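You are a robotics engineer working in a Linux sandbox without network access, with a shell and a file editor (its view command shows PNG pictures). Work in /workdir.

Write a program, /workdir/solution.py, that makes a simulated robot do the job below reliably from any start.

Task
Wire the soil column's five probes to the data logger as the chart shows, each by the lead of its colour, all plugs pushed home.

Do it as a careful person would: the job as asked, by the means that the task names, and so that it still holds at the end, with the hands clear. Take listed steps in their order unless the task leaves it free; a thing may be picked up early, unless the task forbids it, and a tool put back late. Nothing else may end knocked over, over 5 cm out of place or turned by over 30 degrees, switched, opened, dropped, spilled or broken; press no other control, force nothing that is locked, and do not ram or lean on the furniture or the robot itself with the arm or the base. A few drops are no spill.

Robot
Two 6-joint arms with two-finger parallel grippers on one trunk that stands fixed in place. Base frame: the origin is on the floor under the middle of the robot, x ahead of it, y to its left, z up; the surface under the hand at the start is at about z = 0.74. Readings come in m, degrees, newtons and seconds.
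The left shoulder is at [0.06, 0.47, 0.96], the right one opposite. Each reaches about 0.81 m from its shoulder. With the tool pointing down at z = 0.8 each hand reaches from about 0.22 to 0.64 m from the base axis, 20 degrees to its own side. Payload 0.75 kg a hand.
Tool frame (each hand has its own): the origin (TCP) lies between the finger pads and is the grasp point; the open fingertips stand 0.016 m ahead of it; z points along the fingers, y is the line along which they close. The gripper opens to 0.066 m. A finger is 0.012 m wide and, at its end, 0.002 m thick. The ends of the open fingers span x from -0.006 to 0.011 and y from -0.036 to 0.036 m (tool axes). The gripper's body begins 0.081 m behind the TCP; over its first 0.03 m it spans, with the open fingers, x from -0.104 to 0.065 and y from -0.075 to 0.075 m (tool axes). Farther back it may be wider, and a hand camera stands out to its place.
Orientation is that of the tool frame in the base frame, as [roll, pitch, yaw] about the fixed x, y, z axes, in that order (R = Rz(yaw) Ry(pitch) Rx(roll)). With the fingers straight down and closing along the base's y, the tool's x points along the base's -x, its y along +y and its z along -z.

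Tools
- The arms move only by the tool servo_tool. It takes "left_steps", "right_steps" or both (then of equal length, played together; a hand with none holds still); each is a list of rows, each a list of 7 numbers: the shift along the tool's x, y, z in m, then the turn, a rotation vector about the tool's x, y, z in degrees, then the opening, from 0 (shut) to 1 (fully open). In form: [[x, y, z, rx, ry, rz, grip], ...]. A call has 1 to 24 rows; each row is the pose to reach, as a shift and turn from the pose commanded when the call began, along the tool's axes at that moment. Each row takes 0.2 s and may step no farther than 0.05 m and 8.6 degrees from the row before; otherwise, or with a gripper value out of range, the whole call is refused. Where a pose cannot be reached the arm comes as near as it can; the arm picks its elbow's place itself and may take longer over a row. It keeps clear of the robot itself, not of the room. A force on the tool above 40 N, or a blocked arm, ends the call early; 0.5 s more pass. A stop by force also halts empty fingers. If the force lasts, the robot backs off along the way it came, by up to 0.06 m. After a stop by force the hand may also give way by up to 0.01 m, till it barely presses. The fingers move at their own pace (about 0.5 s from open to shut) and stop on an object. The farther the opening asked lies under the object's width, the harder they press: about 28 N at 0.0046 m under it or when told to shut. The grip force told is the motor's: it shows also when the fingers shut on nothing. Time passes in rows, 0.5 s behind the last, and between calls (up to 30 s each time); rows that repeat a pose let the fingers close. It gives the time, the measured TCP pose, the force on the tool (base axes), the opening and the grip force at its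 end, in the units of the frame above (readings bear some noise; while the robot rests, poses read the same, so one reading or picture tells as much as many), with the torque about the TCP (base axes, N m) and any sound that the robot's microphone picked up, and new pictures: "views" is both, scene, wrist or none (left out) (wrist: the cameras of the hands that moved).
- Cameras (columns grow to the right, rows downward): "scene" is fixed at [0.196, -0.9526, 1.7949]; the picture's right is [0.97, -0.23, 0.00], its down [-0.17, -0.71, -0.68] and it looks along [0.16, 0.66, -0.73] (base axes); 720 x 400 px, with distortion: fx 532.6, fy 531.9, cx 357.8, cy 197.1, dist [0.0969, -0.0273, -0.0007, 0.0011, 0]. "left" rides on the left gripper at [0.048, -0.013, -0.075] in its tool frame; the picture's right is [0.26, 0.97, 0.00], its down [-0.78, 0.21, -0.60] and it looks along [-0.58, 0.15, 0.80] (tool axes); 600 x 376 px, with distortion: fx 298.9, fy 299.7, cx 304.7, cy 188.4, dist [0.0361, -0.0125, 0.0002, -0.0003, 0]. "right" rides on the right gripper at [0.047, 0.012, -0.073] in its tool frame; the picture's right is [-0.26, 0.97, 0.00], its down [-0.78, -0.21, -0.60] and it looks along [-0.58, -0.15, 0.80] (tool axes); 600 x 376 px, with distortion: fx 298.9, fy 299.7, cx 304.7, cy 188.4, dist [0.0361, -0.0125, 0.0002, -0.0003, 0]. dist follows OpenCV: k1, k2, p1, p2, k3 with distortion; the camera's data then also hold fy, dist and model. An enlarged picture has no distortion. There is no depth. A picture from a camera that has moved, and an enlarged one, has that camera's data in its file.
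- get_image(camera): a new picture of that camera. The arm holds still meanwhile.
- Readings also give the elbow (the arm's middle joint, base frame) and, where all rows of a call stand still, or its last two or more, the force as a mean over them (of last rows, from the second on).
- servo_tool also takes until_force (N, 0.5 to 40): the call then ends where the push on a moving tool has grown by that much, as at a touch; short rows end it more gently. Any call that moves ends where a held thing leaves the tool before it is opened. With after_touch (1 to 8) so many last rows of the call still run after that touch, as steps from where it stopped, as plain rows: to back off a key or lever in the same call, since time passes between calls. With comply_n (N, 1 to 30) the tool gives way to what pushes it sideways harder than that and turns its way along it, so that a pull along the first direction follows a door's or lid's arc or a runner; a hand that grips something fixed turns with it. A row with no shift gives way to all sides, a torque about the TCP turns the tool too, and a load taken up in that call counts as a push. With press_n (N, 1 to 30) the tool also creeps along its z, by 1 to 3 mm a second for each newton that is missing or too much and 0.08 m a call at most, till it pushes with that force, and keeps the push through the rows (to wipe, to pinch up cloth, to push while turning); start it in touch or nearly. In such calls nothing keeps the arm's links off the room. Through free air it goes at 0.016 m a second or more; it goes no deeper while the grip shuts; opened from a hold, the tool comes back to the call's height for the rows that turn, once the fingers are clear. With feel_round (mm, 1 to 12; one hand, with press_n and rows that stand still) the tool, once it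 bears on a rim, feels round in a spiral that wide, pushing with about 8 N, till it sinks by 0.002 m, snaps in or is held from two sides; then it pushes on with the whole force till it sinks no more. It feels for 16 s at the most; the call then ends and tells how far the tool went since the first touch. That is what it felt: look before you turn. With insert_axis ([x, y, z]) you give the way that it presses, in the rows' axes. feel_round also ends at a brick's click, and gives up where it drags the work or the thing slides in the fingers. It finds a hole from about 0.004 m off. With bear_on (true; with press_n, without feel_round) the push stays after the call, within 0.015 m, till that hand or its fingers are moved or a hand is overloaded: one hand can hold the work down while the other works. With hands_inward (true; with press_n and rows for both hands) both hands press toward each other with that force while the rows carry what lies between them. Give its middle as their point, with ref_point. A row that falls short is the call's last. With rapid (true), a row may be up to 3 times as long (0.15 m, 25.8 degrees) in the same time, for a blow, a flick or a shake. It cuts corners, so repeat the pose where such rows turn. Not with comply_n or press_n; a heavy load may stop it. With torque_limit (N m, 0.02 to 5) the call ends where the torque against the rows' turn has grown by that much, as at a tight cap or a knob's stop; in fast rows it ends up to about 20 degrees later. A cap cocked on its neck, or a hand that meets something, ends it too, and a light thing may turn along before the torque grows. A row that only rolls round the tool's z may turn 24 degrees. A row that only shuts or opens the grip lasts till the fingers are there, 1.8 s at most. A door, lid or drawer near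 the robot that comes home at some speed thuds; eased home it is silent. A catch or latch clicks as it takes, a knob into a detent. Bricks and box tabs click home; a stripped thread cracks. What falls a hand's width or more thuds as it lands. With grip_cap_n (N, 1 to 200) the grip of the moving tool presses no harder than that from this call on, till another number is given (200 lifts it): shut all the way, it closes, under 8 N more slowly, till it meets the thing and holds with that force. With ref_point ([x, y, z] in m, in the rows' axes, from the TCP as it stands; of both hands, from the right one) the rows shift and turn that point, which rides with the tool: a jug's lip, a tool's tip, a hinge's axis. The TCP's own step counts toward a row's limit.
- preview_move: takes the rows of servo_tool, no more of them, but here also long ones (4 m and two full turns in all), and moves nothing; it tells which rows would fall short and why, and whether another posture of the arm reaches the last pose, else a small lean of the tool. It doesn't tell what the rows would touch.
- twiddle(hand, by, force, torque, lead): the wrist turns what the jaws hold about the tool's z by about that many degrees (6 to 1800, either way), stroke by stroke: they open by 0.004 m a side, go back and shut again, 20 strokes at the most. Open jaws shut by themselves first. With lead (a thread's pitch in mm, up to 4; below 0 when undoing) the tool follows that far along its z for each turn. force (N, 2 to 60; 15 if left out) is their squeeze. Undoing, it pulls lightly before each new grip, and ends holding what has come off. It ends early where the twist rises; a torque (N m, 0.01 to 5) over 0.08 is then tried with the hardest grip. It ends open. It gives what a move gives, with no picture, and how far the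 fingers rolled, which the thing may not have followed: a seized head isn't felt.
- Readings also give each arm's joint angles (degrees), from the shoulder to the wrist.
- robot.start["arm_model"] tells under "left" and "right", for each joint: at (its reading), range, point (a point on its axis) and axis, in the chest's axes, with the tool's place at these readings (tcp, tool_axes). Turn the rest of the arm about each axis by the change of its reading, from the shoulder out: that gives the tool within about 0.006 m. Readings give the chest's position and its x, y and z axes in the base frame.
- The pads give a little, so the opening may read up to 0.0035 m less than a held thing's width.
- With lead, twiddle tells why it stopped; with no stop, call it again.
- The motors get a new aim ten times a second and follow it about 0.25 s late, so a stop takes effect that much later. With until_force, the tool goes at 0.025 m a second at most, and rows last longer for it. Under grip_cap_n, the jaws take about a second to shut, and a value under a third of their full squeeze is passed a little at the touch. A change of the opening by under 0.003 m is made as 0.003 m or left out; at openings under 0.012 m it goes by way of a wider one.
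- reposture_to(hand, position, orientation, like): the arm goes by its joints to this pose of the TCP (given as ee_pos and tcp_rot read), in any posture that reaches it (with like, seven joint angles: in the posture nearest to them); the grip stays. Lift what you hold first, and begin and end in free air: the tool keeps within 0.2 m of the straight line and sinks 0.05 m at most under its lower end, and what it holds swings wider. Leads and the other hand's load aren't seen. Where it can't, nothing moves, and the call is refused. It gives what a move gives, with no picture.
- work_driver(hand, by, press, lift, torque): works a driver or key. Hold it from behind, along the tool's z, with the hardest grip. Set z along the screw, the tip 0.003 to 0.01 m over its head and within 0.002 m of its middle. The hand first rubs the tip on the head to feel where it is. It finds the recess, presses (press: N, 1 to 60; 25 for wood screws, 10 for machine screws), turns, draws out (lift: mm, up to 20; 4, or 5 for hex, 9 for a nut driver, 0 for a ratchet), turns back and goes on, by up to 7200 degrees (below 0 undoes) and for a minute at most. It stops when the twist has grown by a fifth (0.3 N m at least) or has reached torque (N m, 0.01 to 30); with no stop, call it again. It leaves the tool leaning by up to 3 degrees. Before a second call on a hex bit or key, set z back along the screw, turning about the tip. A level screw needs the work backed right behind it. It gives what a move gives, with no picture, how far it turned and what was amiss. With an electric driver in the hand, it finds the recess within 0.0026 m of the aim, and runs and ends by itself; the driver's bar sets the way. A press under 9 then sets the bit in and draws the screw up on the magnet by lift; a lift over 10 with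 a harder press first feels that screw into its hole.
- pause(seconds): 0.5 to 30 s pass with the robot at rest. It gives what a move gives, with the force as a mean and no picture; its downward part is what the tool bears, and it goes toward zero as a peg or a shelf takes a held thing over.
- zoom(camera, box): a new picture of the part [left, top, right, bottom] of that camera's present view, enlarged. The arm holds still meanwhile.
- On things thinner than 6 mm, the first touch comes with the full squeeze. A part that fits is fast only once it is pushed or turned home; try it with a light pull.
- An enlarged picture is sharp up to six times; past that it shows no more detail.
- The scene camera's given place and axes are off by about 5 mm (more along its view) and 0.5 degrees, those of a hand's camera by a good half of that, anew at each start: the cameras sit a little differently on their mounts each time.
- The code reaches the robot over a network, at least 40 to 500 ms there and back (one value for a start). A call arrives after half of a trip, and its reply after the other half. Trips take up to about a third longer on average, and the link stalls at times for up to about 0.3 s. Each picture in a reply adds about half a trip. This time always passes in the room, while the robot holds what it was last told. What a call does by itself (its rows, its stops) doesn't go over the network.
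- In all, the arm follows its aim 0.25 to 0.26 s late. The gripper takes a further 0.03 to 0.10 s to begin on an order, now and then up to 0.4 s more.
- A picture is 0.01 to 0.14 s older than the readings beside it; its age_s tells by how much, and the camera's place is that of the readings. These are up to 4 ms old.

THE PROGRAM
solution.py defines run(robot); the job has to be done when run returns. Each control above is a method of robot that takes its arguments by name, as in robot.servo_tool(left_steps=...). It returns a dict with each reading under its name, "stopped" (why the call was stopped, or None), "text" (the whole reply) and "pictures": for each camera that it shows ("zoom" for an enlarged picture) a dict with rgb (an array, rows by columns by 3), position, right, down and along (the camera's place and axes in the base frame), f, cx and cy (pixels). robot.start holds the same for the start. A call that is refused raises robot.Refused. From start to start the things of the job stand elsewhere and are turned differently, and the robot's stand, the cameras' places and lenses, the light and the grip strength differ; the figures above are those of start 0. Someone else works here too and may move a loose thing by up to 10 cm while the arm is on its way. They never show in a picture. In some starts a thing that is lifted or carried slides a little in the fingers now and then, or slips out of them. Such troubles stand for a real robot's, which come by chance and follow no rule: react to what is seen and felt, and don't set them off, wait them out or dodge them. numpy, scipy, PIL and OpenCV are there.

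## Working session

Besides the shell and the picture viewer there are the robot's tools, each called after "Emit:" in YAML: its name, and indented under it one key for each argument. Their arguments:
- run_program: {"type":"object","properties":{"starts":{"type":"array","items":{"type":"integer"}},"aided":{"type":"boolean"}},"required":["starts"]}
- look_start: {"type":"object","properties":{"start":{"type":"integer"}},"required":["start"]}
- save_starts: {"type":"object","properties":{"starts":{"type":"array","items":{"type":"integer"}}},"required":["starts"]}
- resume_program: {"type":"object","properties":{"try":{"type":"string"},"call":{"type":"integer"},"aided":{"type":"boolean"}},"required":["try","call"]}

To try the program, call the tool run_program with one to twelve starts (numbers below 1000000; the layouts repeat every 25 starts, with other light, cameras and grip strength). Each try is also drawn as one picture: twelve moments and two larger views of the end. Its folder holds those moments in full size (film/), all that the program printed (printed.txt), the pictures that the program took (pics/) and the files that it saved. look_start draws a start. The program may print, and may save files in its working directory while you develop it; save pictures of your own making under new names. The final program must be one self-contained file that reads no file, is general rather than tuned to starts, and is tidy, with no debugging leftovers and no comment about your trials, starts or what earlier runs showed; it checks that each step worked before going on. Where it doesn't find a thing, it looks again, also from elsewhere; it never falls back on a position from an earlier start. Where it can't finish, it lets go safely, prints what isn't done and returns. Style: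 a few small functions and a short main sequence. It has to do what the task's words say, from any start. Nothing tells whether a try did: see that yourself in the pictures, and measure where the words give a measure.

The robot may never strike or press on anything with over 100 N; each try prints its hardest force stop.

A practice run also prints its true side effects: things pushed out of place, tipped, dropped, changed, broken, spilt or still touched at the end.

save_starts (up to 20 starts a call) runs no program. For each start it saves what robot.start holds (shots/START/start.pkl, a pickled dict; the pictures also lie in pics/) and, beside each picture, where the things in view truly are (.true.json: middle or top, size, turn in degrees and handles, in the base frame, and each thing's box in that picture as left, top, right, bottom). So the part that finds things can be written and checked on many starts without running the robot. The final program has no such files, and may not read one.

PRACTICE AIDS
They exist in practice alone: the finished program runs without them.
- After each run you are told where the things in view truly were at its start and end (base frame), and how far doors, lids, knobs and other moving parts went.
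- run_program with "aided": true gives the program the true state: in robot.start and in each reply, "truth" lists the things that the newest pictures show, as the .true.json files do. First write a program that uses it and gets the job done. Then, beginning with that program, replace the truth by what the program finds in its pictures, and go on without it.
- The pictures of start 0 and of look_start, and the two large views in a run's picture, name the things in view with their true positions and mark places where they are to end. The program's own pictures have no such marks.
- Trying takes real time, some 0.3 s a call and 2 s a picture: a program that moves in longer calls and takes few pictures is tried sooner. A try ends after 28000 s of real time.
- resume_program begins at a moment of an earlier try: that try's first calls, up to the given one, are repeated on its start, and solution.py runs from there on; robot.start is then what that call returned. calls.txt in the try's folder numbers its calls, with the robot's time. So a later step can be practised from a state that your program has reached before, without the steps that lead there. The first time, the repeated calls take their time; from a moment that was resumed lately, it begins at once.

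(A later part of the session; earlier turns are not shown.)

```bash
cd /workdir && wc -l src/*.py && cat src/a_head.py src/b_arm.py src/c_sockets.py
```

```text
   89 src/a_head.py
  216 src/b_arm.py
  173 src/c_sockets.py
  163 src/d_plugs.py
   78 src/e_chart.py
  156 src/f_pick.py
  154 src/g_insert.py
  114 src/h_main.py
   29 src/z_debug.py
 1172 total
"""Wire the soil column's probes to the data logger, as the wall chart shows.

The left hand serves the probes and the right hand the logger.  Each hand first
calibrates itself on its row of sockets; then it takes one plug at a time from
the bench, measures it in the fingers and pushes it home.
"""
from collections import namedtuple
from copy import copy
from itertools import combinations, product

import cv2
import numpy as np
from scipy.ndimage import map_coordinates
from scipy.optimize import least_squares, linear_sum_assignment
from scipy.spatial.transform import Rotation

COLOURS = ("red", "yellow", "green", "blue", "white")
UP = np.array([0.0, 0.0, 1.0])
BENCH_Z = 0.74

# Sizes of the parts, in m.
PLUG_RADIUS = 0.007
PLUG_HALF = 0.0155               # half the length of the coloured barrel
PLUG_TIP = 0.029                 # from the barrel's middle to the pin's tip
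BOOT_LENGTH, BOOT_RADIUS = 0.012, 0.0044     # the black sleeve between barrel and cord
SOCKET_RADIUS = 0.006            # of the black disc
SOCKET_Z = BENCH_Z + 0.054
SOCKET_PITCH = {"left": 0.070, "right": 0.045}
FIXTURE = {"left": (0.25, 0.095), "right": (0.13, 0.103)}      # half width and height
ROW_Y = {"left": 0.22, "right": -0.15}      # where each hand begins to look for its sockets

# The robot.
JOINTS = [0, 1, 3, 4, 5, 6]
PLAY = np.radians([0.15, 0.85, 0.45, 0.2, 0.33, 0.2])   # lag of each joint by friction
SOFTNESS = np.radians([0.15, 0.2, 0.17, 0.3, 0.29, 3.0])     # how far each joint gives per N m
JOINT_STEP = np.array([0.1, 0.08, 0.08, 0.14, 0.14, 0.14])   # rad in one row, at most
FULL_OPENING = 0.066
FINGERTIP = 0.016
FINGER_CORNERS = np.array([[0.007, -0.0335, FINGERTIP], [0.007, 0.0335, FINGERTIP]])
HOLD = np.array([-0.0015, 0.0, 0.012])   # where the barrel's middle lies between the fingers
HELD_WIDTH = 0.0127
HOME_DEPTH = 0.015               # of the pin's tip in the socket
HOME_GAP = 0.0022                # a plug that seems to stand off by more is not home
DROOP = 0.0012                   # a pin lies this far under its socket's middle
SAFE_Z = 0.88                    # above it the fingers clear everything on the bench
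REACH_Y = {"left": 0.05, "right": -0.15}     # how far to its own side a hand's plugs lie at least
NEAR_EDGE = 0.26                 # a plug this far before the sockets is near the bench's edge
ATTEMPTS = 6                     # for one plug in one round
ROUNDS = 3


class Trouble(Exception):
    """A step did not work."""


# ---------------------------------------------------------------- geometry

def rot(vector):
    return cv2.Rodrigues(np.asarray(vector, float))[0]


def rotvec(matrix):
    return Rotation.from_matrix(matrix).as_rotvec()


def unit(vector):
    return vector / np.linalg.norm(vector, axis=-1, keepdims=True)


def level(heading):
    """The level direction with this heading (degrees from the base's x)."""
    return np.array([np.cos(np.radians(heading)), np.sin(np.radians(heading)), 0.0])


def heading_of(vector):
    return np.degrees(np.arctan2(vector[1], vector[0]))


def tool_axes(heading, tilt, roll=0.0):
    """Fingers down, tilted towards the heading and then rolled about it (degrees)."""
    heading, tilt, roll = np.radians([heading, tilt, roll])
    return rot([0, 0, heading]) @ rot([roll, 0, 0]) @ rot([0, -tilt, 0]) @ np.diag([-1.0, 1.0, -1.0])


def clearance(points, boxes):
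    """How far each point stays outside all the boxes (pairs of low and high corner)."""
    return np.min([np.maximum(low - points, points - high).max(-1) for low, high in boxes], axis=0)


# ---------------------------------------------------------------- arm and camera

class Arm:
    """One arm.  Poses are those of the real fingers: the readings plus the calibration."""

    def __init__(self, robot, side):
        self.robot, self.side = robot, side
        self.sign = 1 if side == "left" else -1
        model, chest = robot.start["arm_model"][side], np.array(robot.start["chest position"])
        self.axes = unit(np.array(model["axis"])[JOINTS])
        self.points = np.array(model["point"])[JOINTS] + chest
        self.zero = np.radians(model["at"])[JOINTS]
        self.limits = np.radians(model["range"])[JOINTS]
        self.tcp = np.array(model["tcp"]) + chest
        self.tcp_axes = Rotation.from_matrix(np.array(model["tool_axes"]).T).as_matrix()
        self.errors = np.zeros(12)   # joint offsets, camera's shift (tool axes) and turn (own axes)
        self.play = np.zeros(6)      # how far the command leads each joint
        self.opening = FULL_OPENING
        self.still = True
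        self.view = None             # the last whole picture
        self.read(robot.start)

    def forward(self, joints):
        """Place, axes and Jacobian of the TCP."""
        turn, shift, axes, points = np.eye(3), np.zeros(3), [], []
        for axis, point, angle in zip(self.axes, self.points, joints - self.zero):
            axes.append(turn @ axis)
            points.append(turn @ point + shift)
            step = rot(axis * angle)
            shift, turn = turn @ (point - step @ point) + shift, turn @ step
        place, axes = turn @ self.tcp + shift, np.array(axes)
        return place, turn @ self.tcp_axes, np.vstack([np.cross(axes, place - points).T, axes.T])

    def inverse(self, place, axes, joints):
        """The joint angles near the given ones that reach a pose, or None."""
        for _ in range(40):
            now, now_axes, jacobian = self.forward(joints)
            miss = np.r_[place - now, rotvec(axes @ now_axes.T)]
            if np.abs(miss).max() < 2e-5:
                return joints
            step = np.linalg.solve(jacobian.T @ jacobian + 1e-6 * np.eye(6), jacobian.T @ miss)
            joints = joints + step * min(1.0, 0.4 / np.abs(step).max())
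        return None

    def posture(self, place, axes):
        """Readings at which the fingers have this pose, elbow up and wrist bent down, or None."""
        joints = self.inverse(place, axes, self.zero)
        if joints is None:
            return None
        if joints[4] < 0:
            joints = joints * [1, 1, 1, 1, -1, 1] + [0, 0, 0, np.pi, 0, np.pi]
        joints = (joints - self.errors[:6] + np.pi) % (2 * np.pi) - np.pi
        return joints if self.room(joints) > 0 else None

    def room(self, joints):
        """Degrees to spare before a joint's limit, the stretched elbow or the straight wrist."""
        spare = np.degrees(np.minimum(joints - self.limits[:, 0], self.limits[:, 1] - joints))
        return min(spare.min() - 3, np.degrees(joints[2]) - 12, np.degrees(joints[4]) - 6)

    def reaches(self, poses, room=3):
        """Whether the arm can go through these poses, without coming near a limit or swinging round."""
        postures = []
        for place, axes in poses:
            postures.append(self.posture(place, axes))
            if postures[-1] is None or self.room(postures[-1]) < room:
                return False
        return np.ptp(postures, axis=0).max() < 1.2

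    def read(self, reply):
        angles = np.radians(reply[self.side + "_joint angles"])[JOINTS]
        axes = Rotation.from_euler("xyz", reply[self.side + "_tcp_rot"], degrees=True).as_matrix()
        joints = self.inverse(np.array(reply[self.side + "_ee_pos"]), axes, angles)
        self.joints = angles if joints is None or np.abs(joints - angles).max() > 0.02 else joints
        self.force = np.array(reply[self.side + "_ft_force"])  # DEBUG
        self.width = reply[self.side + "_width"]

    def pose(self):
        return self.forward(self.joints + self.errors[:6])[:2]

    def rows(self, commands):
        """Rows for servo_tool that lead through these commanded joint angles."""
        origin, frame, _ = self.forward(self.joints + self.play)
        rows = []
        for command in commands:
            place, axes, _ = self.forward(command)
            row = np.r_[(place - origin) @ frame, np.degrees(rotvec(frame.T @ axes)), self.opening / FULL_OPENING]
            rows.append(row)
        if np.linalg.norm(rows[0][:3]) > 0.04 or np.linalg.norm(rows[0][3:6]) > 7:
            rows.insert(0, np.r_[rows[0][:6] / 2, rows[0][6]])
        return np.array(rows).tolist()

    def send(self, commands):
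        try:
            reply = self.robot.servo_tool(**{self.side + "_steps": self.rows(commands)})
        except self.robot.Refused as refusal:
            raise Trouble(f"a move was refused: {refusal}")
        self.read(reply)
        self.play = np.zeros(6) if reply["stopped"] else commands[-1] - self.joints
        self.still = False
        return reply

    def move(self, place, axes=None, step=0.035):
        """Go smoothly to a pose by the joints, leading each by its play."""
        goal = self.posture(np.asarray(place, float), self.pose()[1] if axes is None else axes)
        if goal is None:
            raise Trouble("the place is out of reach")
        start, way = self.joints, goal - self.joints
        play = np.where(np.abs(way) > 3e-4, PLAY * np.sign(way), self.play)
        speeds = np.abs([self.forward(start + way * part)[2] @ way for part in (0, 0.5, 1)])
        count = int(max(np.linalg.norm(speeds[:, :3], axis=1).max() / step,
                        np.linalg.norm(speeds[:, 3:], axis=1).max() / 0.11, (np.abs(way) / JOINT_STEP).max())) + 1
        steps = np.convolve(np.ones(count), np.ones(3 if count > 1 and step > 0.02 else 1))
        commands = start + play + np.outer(np.cumsum(steps) / steps.sum(), way)
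        for first in range(0, len(commands), 23):
            reply = self.send(commands[first:first + 23])
            self.play = np.clip(self.play, -PLAY, PLAY)
            trace(self, place, axes, reply)
            if reply["stopped"]:
                raise Trouble(f"the {self.side} arm was stopped")

    def press(self, place, axes, force):
        """Lean into a pose close by with this force, leading the soft joints so that the hand doesn't sag."""
        goal = self.posture(place, axes)
        if goal is None:
            raise Trouble("the place is out of reach")
        jacobian = self.forward(goal)[2]
        onward = np.linalg.solve(jacobian, np.r_[force, 0, 0, 0])
        return self.send([goal + PLAY * np.sign(onward) + SOFTNESS * (force @ jacobian[:3])])

    def rest(self):
        """Wait until the arm has stopped swinging."""
        for _ in range(6):
            if self.still:
                break
            before = self.joints
            self.read(self.robot.pause(seconds=0.5))
            self.play = self.play + before - self.joints
            self.still = np.abs(self.joints - before).max() < 0.001

    def grip(self, opening):
        self.opening = opening
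        if self.send([self.joints + self.play])["stopped"]:      # a stop halts the fingers, too
            self.send([self.joints])

    def look(self):
        self.rest()
        self.view = View(self, self.robot.get_image(camera=self.side)["pictures"][self.side])
        return self.view

    def zoom(self, points, margin=25):
        """An enlarged picture of these points."""
        self.rest()
        wide = copy(self.view)
        wide.joints = self.joints
        wide.update(self.errors)
        pixels, size = wide.project(points), np.array(wide.rgb.shape[1::-1])
        half = size / 2 * min(((np.ptp(pixels, axis=0) + 2 * margin) / size).max(), 1)
        middle = np.clip((pixels.min(0) + pixels.max(0)) / 2, half, size - half)
        box = [int(edge) for edge in np.r_[middle - half, middle + half]]
        return View(self, self.robot.zoom(camera=self.side, box=box)["pictures"]["zoom"])

    def look_from(self, place, axes):
        self.move(place, axes)
        return self.look()


class View:
    """A picture from a hand's camera, with the camera's calibrated pose."""

    def __init__(self, arm, picture):
        self.arm, self.joints, self.rgb = arm, arm.joints, np.ascontiguousarray(picture["rgb"])
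        self.focal = np.array([picture["f"], picture.get("fy", picture["f"])])
        self.middle = np.array([picture["cx"], picture["cy"]])
        self.dist = np.array(picture.get("dist", np.zeros(5)), float)
        place, axes, _ = arm.forward(self.joints)
        camera = Rotation.from_matrix(np.array([picture["right"], picture["down"], picture["along"]]).T)
        self.mount = (np.array(picture["position"]) - place) @ axes, axes.T @ camera.as_matrix()
        self.update(arm.errors)

    def update(self, errors):
        self.hand = self.arm.forward(self.joints + errors[:6])[:2]
        self.place = self.hand[0] + self.hand[1] @ (self.mount[0] + errors[6:9])
        self.axes = self.hand[1] @ self.mount[1] @ rot(errors[9:])

    def project(self, points):
        x, y, depth = np.moveaxis((points - self.place) @ self.axes, -1, 0)
        depth = np.maximum(depth, 1e-3)
        x, y = x / depth, y / depth
        square = np.minimum(x * x + y * y, 2.0)
        k1, k2, p1, p2 = self.dist[:4]
        scale = 1 + k1 * square + k2 * square ** 2
        bent = [x * scale + 2 * p1 * x * y + p2 * (square + 2 * x * x),
                y * scale + 2 * p2 * x * y + p1 * (square + 2 * y * y)]
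        return np.stack(bent, -1) * self.focal + self.middle

    def rays(self, pixels):
        """Directions through these pixels, scaled to unit depth."""
        flat = (np.reshape(pixels, (-1, 1, 2)) - self.middle) / self.focal
        flat = cv2.undistortPoints(flat, np.eye(3), self.dist).reshape(-1, 2)
        return np.c_[flat, np.ones(len(flat))] @ self.axes.T

    def on_level(self, pixels, height):
        """Where the rays through these pixels meet a level plane."""
        rays = self.rays(pixels)
        return self.place + rays * (height - self.place[2]) / np.minimum(rays[:, 2:], -0.05)

    def shows(self, pixels, margin=0):
        size = np.array(self.rgb.shape[1::-1])
        return np.all((pixels >= margin) & (pixels <= size - 1 - margin), axis=-1)

    def sample(self, points):
        """The picture's colours at a grid of points in the room."""
        pixels = self.project(points).astype(np.float32)
        return cv2.remap(self.rgb, pixels, None, cv2.INTER_LINEAR)


# ---------------------------------------------------------------- sockets and calibration

def sample_at(image, pixels):
    return map_coordinates(image, [pixels[..., 1], pixels[..., 0]], order=1, mode="nearest")


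def ellipse_spokes(ellipse, count=32):
    (_, _), (width, height), angle = ellipse
    turn = np.linspace(0, 2 * np.pi, count, endpoint=False)
    spokes = (width * np.cos(turn) + 1j * height * np.sin(turn)) / 2 * np.exp(1j * np.radians(angle))
    return np.c_[spokes.real, spokes.imag]


def refine_disc(value, ellipse):
    """Fit the rim of a dark blob; returns the ellipse if it is a black disc round a metal ring."""
    radii = np.linspace(0, 1.5, 31)
    for _ in range(2):
        spokes = ellipse_spokes(ellipse)
        profile = sample_at(value, ellipse[0] + spokes[:, None] * radii[:, None])
        rise = np.clip(np.diff(profile[:, 14:]), 0, None) ** 2 + 1e-6
        rim = ellipse[0] + spokes * (rise @ (radii[14:-1] + 0.025) / rise.sum(1))[:, None]
        ellipse = cv2.fitEllipse(rim.astype(np.float32))
    mean = np.median(profile, 0)
    dark, around = mean[13:17].min(), mean[26]
    clear = np.percentile(profile[:, 26], 15) > 1.5 * dark + 8
    even = np.abs(profile - mean)[:, :17].mean() < 0.13 * (around - dark)
    hollow = mean[0] < dark + 0.5 * (around - dark) and mean[5:11].max() > dark + 2
    return ellipse if clear and even and hollow else None


def find_discs(view):
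    """The pixels at which a picture shows sockets."""
    value = cv2.GaussianBlur(view.rgb.max(2).astype(np.float32), (0, 0), 0.5)
    discs = []
    for limit in (35, 45, 60, 80, 105):
        contours, _ = cv2.findContours((value < limit).astype(np.uint8), cv2.RETR_LIST, cv2.CHAIN_APPROX_NONE)
        for contour in contours:
            if not 16 <= len(contour) <= 900:
                continue
            middle, size, angle = cv2.fitEllipse(contour)
            if not (min(size) > 5 and max(size) < 2.6 * min(size)):
                continue
            if abs(cv2.contourArea(contour) / (np.pi / 4 * size[0] * size[1]) - 1) > 0.08:
                continue
            if all(np.hypot(*(disc - middle)) > max(size) / 2 for disc in discs):
                ellipse = refine_disc(value, (middle, (size[0] + 1, size[1] + 1), angle))
                if ellipse:
                    discs.append(np.array(ellipse[0]))
    return np.reshape(discs, (-1, 2))


def socket_row(row, pitch):
    """The five sockets, from left to right, of a row given as middle and heading."""
    return row[:3] + np.outer(np.arange(5) - 2, level(row[3] - 90)) * pitch


def match_discs(view, discs, sockets):
    """Pairs of socket number and pixel; the discs may all lie a little off to the same side."""
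    expected = view.project(sockets)
    spacing = np.median(np.linalg.norm(np.diff(expected, axis=0), axis=1))
    offsets = (discs[:, None] - expected).reshape(-1, 2) / spacing
    agree = np.linalg.norm(offsets[:, None] - offsets, axis=2) < 0.2
    scores = agree.sum(1) - 3 * np.linalg.norm(offsets, axis=1)
    if not len(discs) or scores.max() < 0.3:
        return []
    return [(pair % 5, discs[pair // 5]) for pair in np.flatnonzero(agree[scores.argmax()])]


def whole_row(view, discs):
    """The five discs, from left to right, of a row that shows whole in this picture, or None."""
    length = 4 * SOCKET_PITCH[view.arm.side]
    for five in combinations(sorted(discs, key=lambda disc: -view.on_level(disc, SOCKET_Z)[0, 1]), 5):
        rays = view.rays(five)
        ends = rays[::4] * np.linalg.lstsq(rays[::4].T, rays[2], rcond=None)[0][:, None]
        row = view.place + np.linspace(*ends, 5) * length / np.linalg.norm(ends[0] - ends[1])
        in_line = np.linalg.norm(view.project(row) - five, axis=1).max() < 2.5
        if in_line and abs(row[2, 2] - SOCKET_Z) < 0.045 and row[0, 1] - row[4, 1] > 0.9 * length:
            return five
    return None


def camera_shift(views):
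    """How far the camera sits from its given place, told by the corners of the open fingers."""
    brightest = np.max([view.rgb.max(2) for view in views], axis=0)
    brightest = cv2.resize(brightest, None, fx=4, fy=4, interpolation=cv2.INTER_CUBIC)
    view, corners = copy(views[-1]), []
    view.update(np.zeros(12))
    for corner in FINGER_CORNERS:
        column, row = (4 * view.project(view.hand[0] + view.hand[1] @ corner)).astype(int)
        left, top = column - 160, row - 160
        patch = brightest[top:row + 200, left:column + 160]
        dark = (patch < np.mean(np.percentile(patch, [5, 80]))).astype(np.uint8)
        _, labels, stats, _ = cv2.connectedComponentsWithStats(cv2.morphologyEx(dark, cv2.MORPH_OPEN, np.ones((3, 3))))
        rows, columns = np.nonzero(labels == 1 + stats[1:, cv2.CC_STAT_AREA].argmax())
        near = corner[1] * view.mount[0][1] > 0
        reach = -rows - np.sign(corner[1]) * columns * (1.0 if near else 0.45)
        tip = reach > reach.max() - 2
        corners.append((np.array([left + columns[tip].mean(), top + rows[tip].mean()]) + 0.5) / 4 - 0.5)
    rays = view.rays(corners) @ view.hand[1]
    depths = np.linalg.lstsq(np.c_[-rays[0], rays[1]], FINGER_CORNERS[1] - FINGER_CORNERS[0], rcond=None)[0]
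    return (FINGER_CORNERS - rays * depths[:, None]).mean(0) - view.mount[0]


def adjust(arm, sightings, row, shift, loss="soft_l1"):
    """Fit the arm's errors and the row to the sightings; returns the row and the misses in pixels."""
    expected = np.r_[np.zeros(6), shift, np.zeros(3), row[:2], SOCKET_Z, 0]
    spread = np.r_[np.radians([0.3, 1, 1, 2, 2, 2]), [0.0005] * 3, np.radians([0.3] * 3), 0.1, 0.1, 0.002, 2]

    def misses(guess):
        sockets, result = socket_row(guess[12:], SOCKET_PITCH[arm.side]), []
        for view, pairs in sightings:
            view.update(guess[:12])
            result += [view.project(sockets[number]) - pixel for number, pixel in pairs]
        return np.ravel(result)

    fit = least_squares(lambda guess: np.r_[misses(guess) / 0.4, (guess - expected) / spread],
                        np.r_[arm.errors, row], x_scale=spread, loss=loss, max_nfev=25)
    arm.errors = fit.x[:12]
    return fit.x[12:], np.linalg.norm(misses(fit.x).reshape(-1, 2), axis=1)


def aim(view, point, pixel_row, distance, axes):
    """The TCP's place from which the camera, with these tool axes, shows a point in this pixel row."""
    pixel = view.middle[0] - 0.15 * (pixel_row - 70) * view.arm.sign, pixel_row
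    offset = view.place + unit(view.rays(pixel)[0]) * distance - view.hand[0]
    return point - axes @ (offset @ view.hand[1])


def find_row(arm):
    """Look about until one picture shows all five of this hand's sockets; returns it and their discs."""
    axes = tool_axes(-15 * arm.sign, 33, -9 * arm.sign)
    for x, y in ((0.43, 0.0), (0.48, 0.0), (0.43, 0.1), (0.43, -0.1), (0.48, 0.1), (0.48, -0.1), (0.38, 0.0)):
        place = np.array([x, ROW_Y[arm.side] + y, 0.945])
        for _ in range(3):
            if arm.posture(place, axes) is None:
                break
            view = arm.look_from(place, axes)
            discs = find_discs(view)
            five = whole_row(view, discs)
            if five is not None:
                return view, five
            if len(discs) < 2:
                break
            place = aim(view, np.median(view.on_level(discs, SOCKET_Z), axis=0), 65, 0.28, axes)
    raise Trouble(f"the {arm.side} hand's sockets were not found")


def survey_sockets(arm):
    """Find this hand's row of sockets and calibrate the arm on it.  Returns the sockets and the sightings."""
    pitch = SOCKET_PITCH[arm.side]
    view, five = find_row(arm)
    sightings = [(view, list(enumerate(five)))]
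    row, _ = adjust(arm, sightings, np.r_[view.on_level(five[2], SOCKET_Z)[0], 0], np.zeros(3))
    for heading, tilt, roll, distance, socket, pixel_row in SURVEY:
        axes = tool_axes(heading * arm.sign, tilt, roll * arm.sign)
        place = aim(view, row[:3] + [0, socket * pitch * arm.sign, 0], pixel_row, distance, axes)
        if arm.posture(place, axes) is not None:
            view = arm.look_from(place, axes)
            sightings.append((view, match_discs(view, find_discs(view), socket_row(row, pitch))))
            row, _ = adjust(arm, sightings, row, np.zeros(3))
    row, misses = adjust(arm, sightings, row, camera_shift([view for view, _ in sightings]), loss="cauchy")
    say(arm.side, 'cal', np.degrees(arm.errors[:6]).round(2), (arm.errors[6:9]*1000).round(1), np.degrees(arm.errors[9:]).round(2), row, len(misses), np.percentile(misses,[50,90]).round(2), [len(p) for v,p in sightings])
    if len(misses) < 15 or np.median(misses) > 1.5:
        raise Trouble(f"the {arm.side} arm could not be calibrated")
    return [Part(place, rot([0, 0, np.radians(row[3])])) for place in socket_row(row, pitch)], sightings


# Heading, tilt and roll of the hand, the camera's distance, and which socket it shows in which pixel row.
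SURVEY = ((-25, 28, -25, 0.23, 0, 75), (0, 25, -30, 0.22, 0, 75), (25, 25, -10, 0.22, 0, 75),
          (25, 0, 0, 0.22, 0, 240), (0, 15, -10, 0.2, 1, 220), (0, 15, -10, 0.2, -1, 220),
          (0, -10, 0, 0.24, 0, 280), (-30, 0, 0, 0.22, 0, 240), (-30, 25, 15, 0.22, 0, 70))
```

```bash
cd /workdir && cat src/d_plugs.py src/e_chart.py
```

```text
# ---------------------------------------------------------------- plugs

def tint(rgb, colour):
    """How strongly each pixel shows this colour."""
    red, green, blue = np.moveaxis(rgb.astype(np.float32), -1, 0)
    if colour == "white":
        return np.maximum(np.min([red, green, 1.2 * blue, 3.2 * blue - 1.5 * np.minimum(red, green)], axis=0), 0)
    strength = {"red": red - green - np.abs(green - blue),
                "yellow": np.minimum(red, green) - 1.2 * blue - np.maximum(red - 1.5 * green, 0),
                "green": 1.5 * (green - np.maximum(red, blue)),
                "blue": 1.3 * (blue - np.maximum(red, green))}[colour]
    return np.maximum(strength, 0)


def rim(x, radius):
    turn = np.linspace(0, 2 * np.pi, 36, endpoint=False)
    return np.c_[np.full(len(turn), x), radius * np.cos(turn), radius * np.sin(turn)]


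BARREL = np.vstack([rim(end * (PLUG_HALF - back), PLUG_RADIUS - inset)
                    for end in (-1, 1) for back, inset in ((0, 0.0007), (0.0007, 0))])
DISC = np.vstack([rim(0, SOCKET_RADIUS), rim(0.0006, SOCKET_RADIUS)])


class Part:
    """A plug (its barrel's middle) or a socket (its mouth); x points the way the pin goes in."""

    def __init__(self, middle, axes, quality=0.0):
        self.middle, self.axes, self.quality = middle, axes, quality

    @property
    def pin(self):
        return self.axes[:, 0]

    def at(self, distance):
        """Points on the plug's axis, so far ahead of its middle."""
        return self.middle + np.multiply.outer(distance, self.pin)

    def carried(self, place, axes):
        """This plug, given in the frame of a hand, when the hand has that pose."""
        return Part(place + axes @ self.middle, axes @ self.axes, self.quality)

    def seen_from(self, place, axes):
        return Part((self.middle - place) @ axes, axes.T @ self.axes, self.quality)


def outline(view, shape, plug, count=64):
    """Evenly spaced points of the barrel's outline (plug's frame), with their normals in the picture."""
    pixels = view.project(plug.middle + shape @ plug.axes.T)
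    hull = cv2.convexHull(pixels.astype(np.float32), returnPoints=False).ravel()
    hull = np.r_[hull, hull[0]]
    edges = np.diff(pixels[hull], axis=0)
    run = np.r_[0, np.cumsum(np.linalg.norm(edges, axis=1))]
    marks = np.linspace(0, run[-1], count, endpoint=False)
    points = np.column_stack([np.interp(marks, run, values) for values in shape[hull].T])
    normals = unit(edges[np.searchsorted(run, marks, side="right") - 1])[:, ::-1] * [1, -1]
    return points, normals


def fit_outline(view, strength, shape, guess, spread, reaches=(0.004, 0.003, 0.002, 0.001)):
    """Lay a shape's outline on the edges in a picture.  spread: how far it may shift, pitch and yaw."""
    def moved(change):
        return Part(guess.middle + guess.axes @ change[:3], guess.axes @ rot([0, *change[3:5]]))

    def pixels(change, points):
        part = moved(change)
        return view.project(part.middle + points @ part.axes.T)

    scale = view.focal[0] / np.linalg.norm(guess.middle - view.place)
    noise = max(0.5, 0.00015 * scale)
    change, spread = np.zeros(6), np.r_[spread, 0.5]      # the last: pixels by which edges seem to lie inside
    for reach in reaches:
        points, normals = outline(view, shape, moved(change))
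        starts = pixels(change, points)
        steps = np.linspace(-1, 1, 41) * max(reach * scale, 3)
        profile = sample_at(strength, starts[:, None] + normals[:, None] * steps[:, None])
        fall = np.clip(profile[:, :-4] - profile[:, 4:], 0, None)
        weights = np.clip(fall - 0.6 * fall.max(1, keepdims=True), 0, None) + 1e-6
        weights *= np.abs(steps[2:-2] - steps[2:-2][fall.argmax(1), None]) < 3.5
        edges = starts + normals * (weights @ steps[2:-2] / weights.sum(1))[:, None]
        contrast = profile[:, :20].max(1) - profile[:, 20:].min(1)
        good = (contrast > 0.3 * np.median(profile[:, :8]) + 5) & view.shows(edges, 1)
        tolerance = max(reach * scale / noise / 4, 1.5)

        def misses(change):
            return (((pixels(change, points) - edges) * normals).sum(1)[good] - change[5]) / noise

        def costs(change):
            miss = misses(change) / tolerance
            return np.r_[tolerance * np.sign(miss) * np.sqrt(np.log1p(miss ** 2)), 2 * change / spread]

        change = least_squares(costs, change, x_scale=spread, max_nfev=8).x
    part = moved(change)
    part.quality = np.sum(np.abs(misses(change)) < 2.5) / len(points)
    return part


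def fit_plug(view, colour, guess, *limits):
    return fit_outline(view, cv2.GaussianBlur(tint(view.rgb, colour), (0, 0), 0.7), BARREL, guess, *limits)


def fit_lying(view, colour, guess):
    """A plug on the bench: lying flat unless it clearly rests on a cord."""
    plug = fit_plug(view, colour, guess, [0.02, 0.02, 0.003, 0.03, 0.4])
    if plug.quality > 0.75:
        return plug
    propped = fit_plug(view, colour, guess, [0.02, 0.02, 0.006, 0.2, 0.4])
    return propped if propped.quality > plug.quality + 0.12 else plug


def fit_socket(view, guess):
    """The socket as this picture shows it, or the guess where it doesn't show well."""
    value = cv2.GaussianBlur(view.rgb.max(2).astype(np.float32), (0, 0), 0.6)
    socket = fit_outline(view, value.max() - value, DISC, guess, [0.003, 0.01, 0.01, 0.005, 0.005])
    say('   socket',((socket.middle-guess.middle)*1000).round(1),round(socket.quality,2))
    return Part(socket.middle, guess.axes, socket.quality) if socket.quality > 0.5 else guess


def barrel_kernels(cell):
    along, across = np.meshgrid(*[np.arange(-0.021, 0.0211, cell)] * 2, indexing="ij")
    for heading in range(0, 180, 15):
        x, y = np.abs(rot([0, 0, -np.radians(heading)])[:2, :2] @ [along.ravel(), across.ravel()])
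        inside, beside = (x < 0.014) & (y < 0.0065), (x < 0.014) & (y > 0.011) & (y < 0.015)
        yield heading, (inside / inside.sum() - beside / beside.sum()).reshape(along.shape).astype(np.float32)


def pin_evidence(view, strength, plug):
    """Above zero where the bright pin is ahead of the barrel and the black boot and the cord behind it."""
    def along(image, distances):
        pixels = view.project(plug.at(np.array(distances))[:, None] + np.outer([-0.001, 0, 0.001], plug.axes[:, 1]))
        return np.where(view.shows(pixels), sample_at(image, pixels), np.nan).max(1)

    inner = np.nanmedian(np.r_[along(strength, [-0.008, 0, 0.008]), 1])
    cord, bright = np.array([0.032, 0.035, 0.038]), np.array([0.022, 0.0235, 0.025])
    grey = view.rgb.min(2).astype(np.float32)
    ends = [np.nan_to_num(along(strength, -end * cord) / inner).clip(0, 0.8).mean()
            + np.nan_to_num(along(grey, end * bright) / 200, nan=0.3).clip(0, 0.8).mean() for end in (1, -1)]
    return ends[0] - ends[1]


def find_plugs(view, colour, boxes):
    """The plugs of one colour that lie on the bench, clear of the boxes."""
    cell = 0.0015
    xs, ys = np.arange(0.17, boxes[0][0][0] + 0.03, cell), view.place[1] + np.arange(-0.35, 0.35, cell)
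    grid = np.stack(np.broadcast_arrays(xs[:, None], ys, BENCH_Z + PLUG_RADIUS), -1)
    top, strength = tint(view.sample(grid), colour), cv2.GaussianBlur(tint(view.rgb, colour), (0, 0), 0.6)
    headings, responses = zip(*[(heading, cv2.filter2D(top, -1, kernel)) for heading, kernel in barrel_kernels(cell)])
    best = np.max(responses, axis=0) * (unit(view.place - grid)[..., 2] > 0.5) * (clearance(grid, boxes) > -0.002)
    plugs = []
    for _ in range(6):
        row, column = np.unravel_index(best.argmax(), best.shape)
        if best[row, column] < 30:
            break
        cv2.circle(best, (int(column), int(row)), int(0.022 / cell), 0, -1)
        heading = headings[np.argmax([response[row, column] for response in responses])]
        plug = fit_lying(view, colour, Part(grid[row, column], rot([0, 0, np.radians(heading)])))
        evidence = pin_evidence(view, strength, plug)
        if plug.quality > 0.5:
            axes = plug.axes if evidence > 0 else plug.axes * [-1, -1, 1]
            plugs.append(Part(plug.middle, axes, plug.quality * min(0.6 + 0.7 * abs(evidence), 1)))
    return plugs


# ---------------------------------------------------------------- chart and probes

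def glyph(mask):
    """A mark cut out, scaled to a common size and normalised for comparison."""
    left, top, width, height = cv2.boundingRect((mask > 0.5 * mask.max()).astype(np.uint8))
    cut = cv2.resize(mask[top:top + height, left:left + width].astype(np.float32), (18, 26), interpolation=cv2.INTER_AREA)
    cut = cv2.GaussianBlur(np.pad(cut, 3), (0, 0), 1.3)[3:-3, 3:-3].ravel()
    return unit(cut - cut.mean())


def digit_scores(mask):
    """How much a mark is like each of the digits 1 to 5."""
    drawn = [[cv2.putText(np.zeros((120, 120), np.uint8), digit, (20, 100), font, 3, 1, 10) for digit in "12345"]
             for font in (cv2.FONT_HERSHEY_SIMPLEX, cv2.FONT_HERSHEY_DUPLEX, cv2.FONT_HERSHEY_COMPLEX)]
    return np.max([[glyph(digit) @ glyph(mask) for digit in font] for font in drawn], axis=0)


def line_end(picture, colour):
    """Column and row of the right end of the chart's line of this colour, or None."""
    strength = cv2.blur(tint(picture, colour), (15, 1))
    lines = np.clip(strength - np.maximum(np.roll(strength, 14, 0), np.roll(strength, -14, 0)), 0, None)
    _, labels, stats, _ = cv2.connectedComponentsWithStats((lines > max(0.35 * lines.max(), 12)).astype(np.uint8))
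    if len(stats) < 2 or stats[1:, cv2.CC_STAT_WIDTH].max() < 50:
        return None
    rows, columns = np.nonzero(labels == 1 + stats[1:, cv2.CC_STAT_WIDTH].argmax())
    return columns.max(), int(rows[columns > columns.max() - 20].mean())


def read_chart(view, middle):
    """The channel number for each colour, from a picture of the wall round this point, or None."""
    ups, lefts = np.arange(0.2, -0.2, -0.001), np.arange(0.3, -0.3, -0.001)
    picture = view.sample(middle + np.stack(np.broadcast_arrays(0.0, lefts, ups[:, None]), -1))
    ends = [line_end(picture, colour) for colour in COLOURS[:4]]
    if None in ends:
        return None
    pitch = int(np.diff(np.sort([row for _, row in ends])).min())
    if pitch < 15 or np.ptp([column for column, _ in ends]) > pitch:
        return None
    scores = np.zeros((5, 5))        # the white lead gets the number that is left over
    for number, (column, row) in enumerate(ends):
        box = cv2.getRectSubPix(picture.max(2), (int(1.6 * pitch), pitch), (column + 0.6 * pitch, float(row)))
        ink = np.clip(np.median(box) - cv2.resize(box, None, fx=3, fy=3, interpolation=cv2.INTER_CUBIC), 0, None)
        _, labels, stats, centres = cv2.connectedComponentsWithStats((ink > 0.5 * ink.max()).astype(np.uint8))
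        sizes = stats[:, 2:4] / (3 * pitch)
        marks = np.flatnonzero((sizes[:, 1] > 0.3) & (sizes[:, 0] > 0.12) & (sizes.max(1) < 0.72))
        if len(marks):
            mark = marks[np.linalg.norm(centres[marks] - np.array(ink.shape[::-1]) / 2, axis=1).argmin()]
            scores[number] = digit_scores(ink * cv2.dilate((labels == mark).astype(np.uint8), np.ones((5, 5))))
    digits = linear_sum_assignment(-scores)[1]
    say('chart',pitch,scores[:4].round(2).tolist())
    if np.any(scores.argmax(1)[:4] != digits[:4]) or scores.max(1)[:4].min() < 0.4:
        return None
    return dict(zip(COLOURS, digits + 1))


def find_channels(arm, probes):
    """Look at the chart on the wall, from several places if need be."""
    middle = probes[2].middle + [0.2, -0.2, 0.16]
    for x, y, z in ((0.38, 0, 0.98), (0.43, 0.05, 1.0), (0.38, -0.06, 1.02), (0.38, 0.12, 0.98), (0.32, 0.05, 1.05)):
        place = np.array([x, max(middle[1] + y, 0.02), z])
        axes = tool_axes(heading_of(middle - place) - 8, 50)
        if arm.posture(place, axes) is not None:
            channels = read_chart(arm.look_from(place, axes), middle)
            if channels:
                return channels
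    raise Trouble("the chart could not be read")


def probes_by_colour(probes, sightings):
    """Tell each probe's colour from its face round the socket."""
    scores = []
    for number, probe in enumerate(probes):
        face = probe.middle + rim(0, 0.0085)[None]
        rgb = np.median(np.vstack([view.sample(face)[0] for view, pairs in sightings if number in dict(pairs)]), axis=0)
        scores.append([tint(rgb, colour) / rgb.max() for colour in COLOURS])
    return {COLOURS[colour]: probes[number] for number, colour in zip(*linear_sum_assignment(-np.array(scores)))}
```

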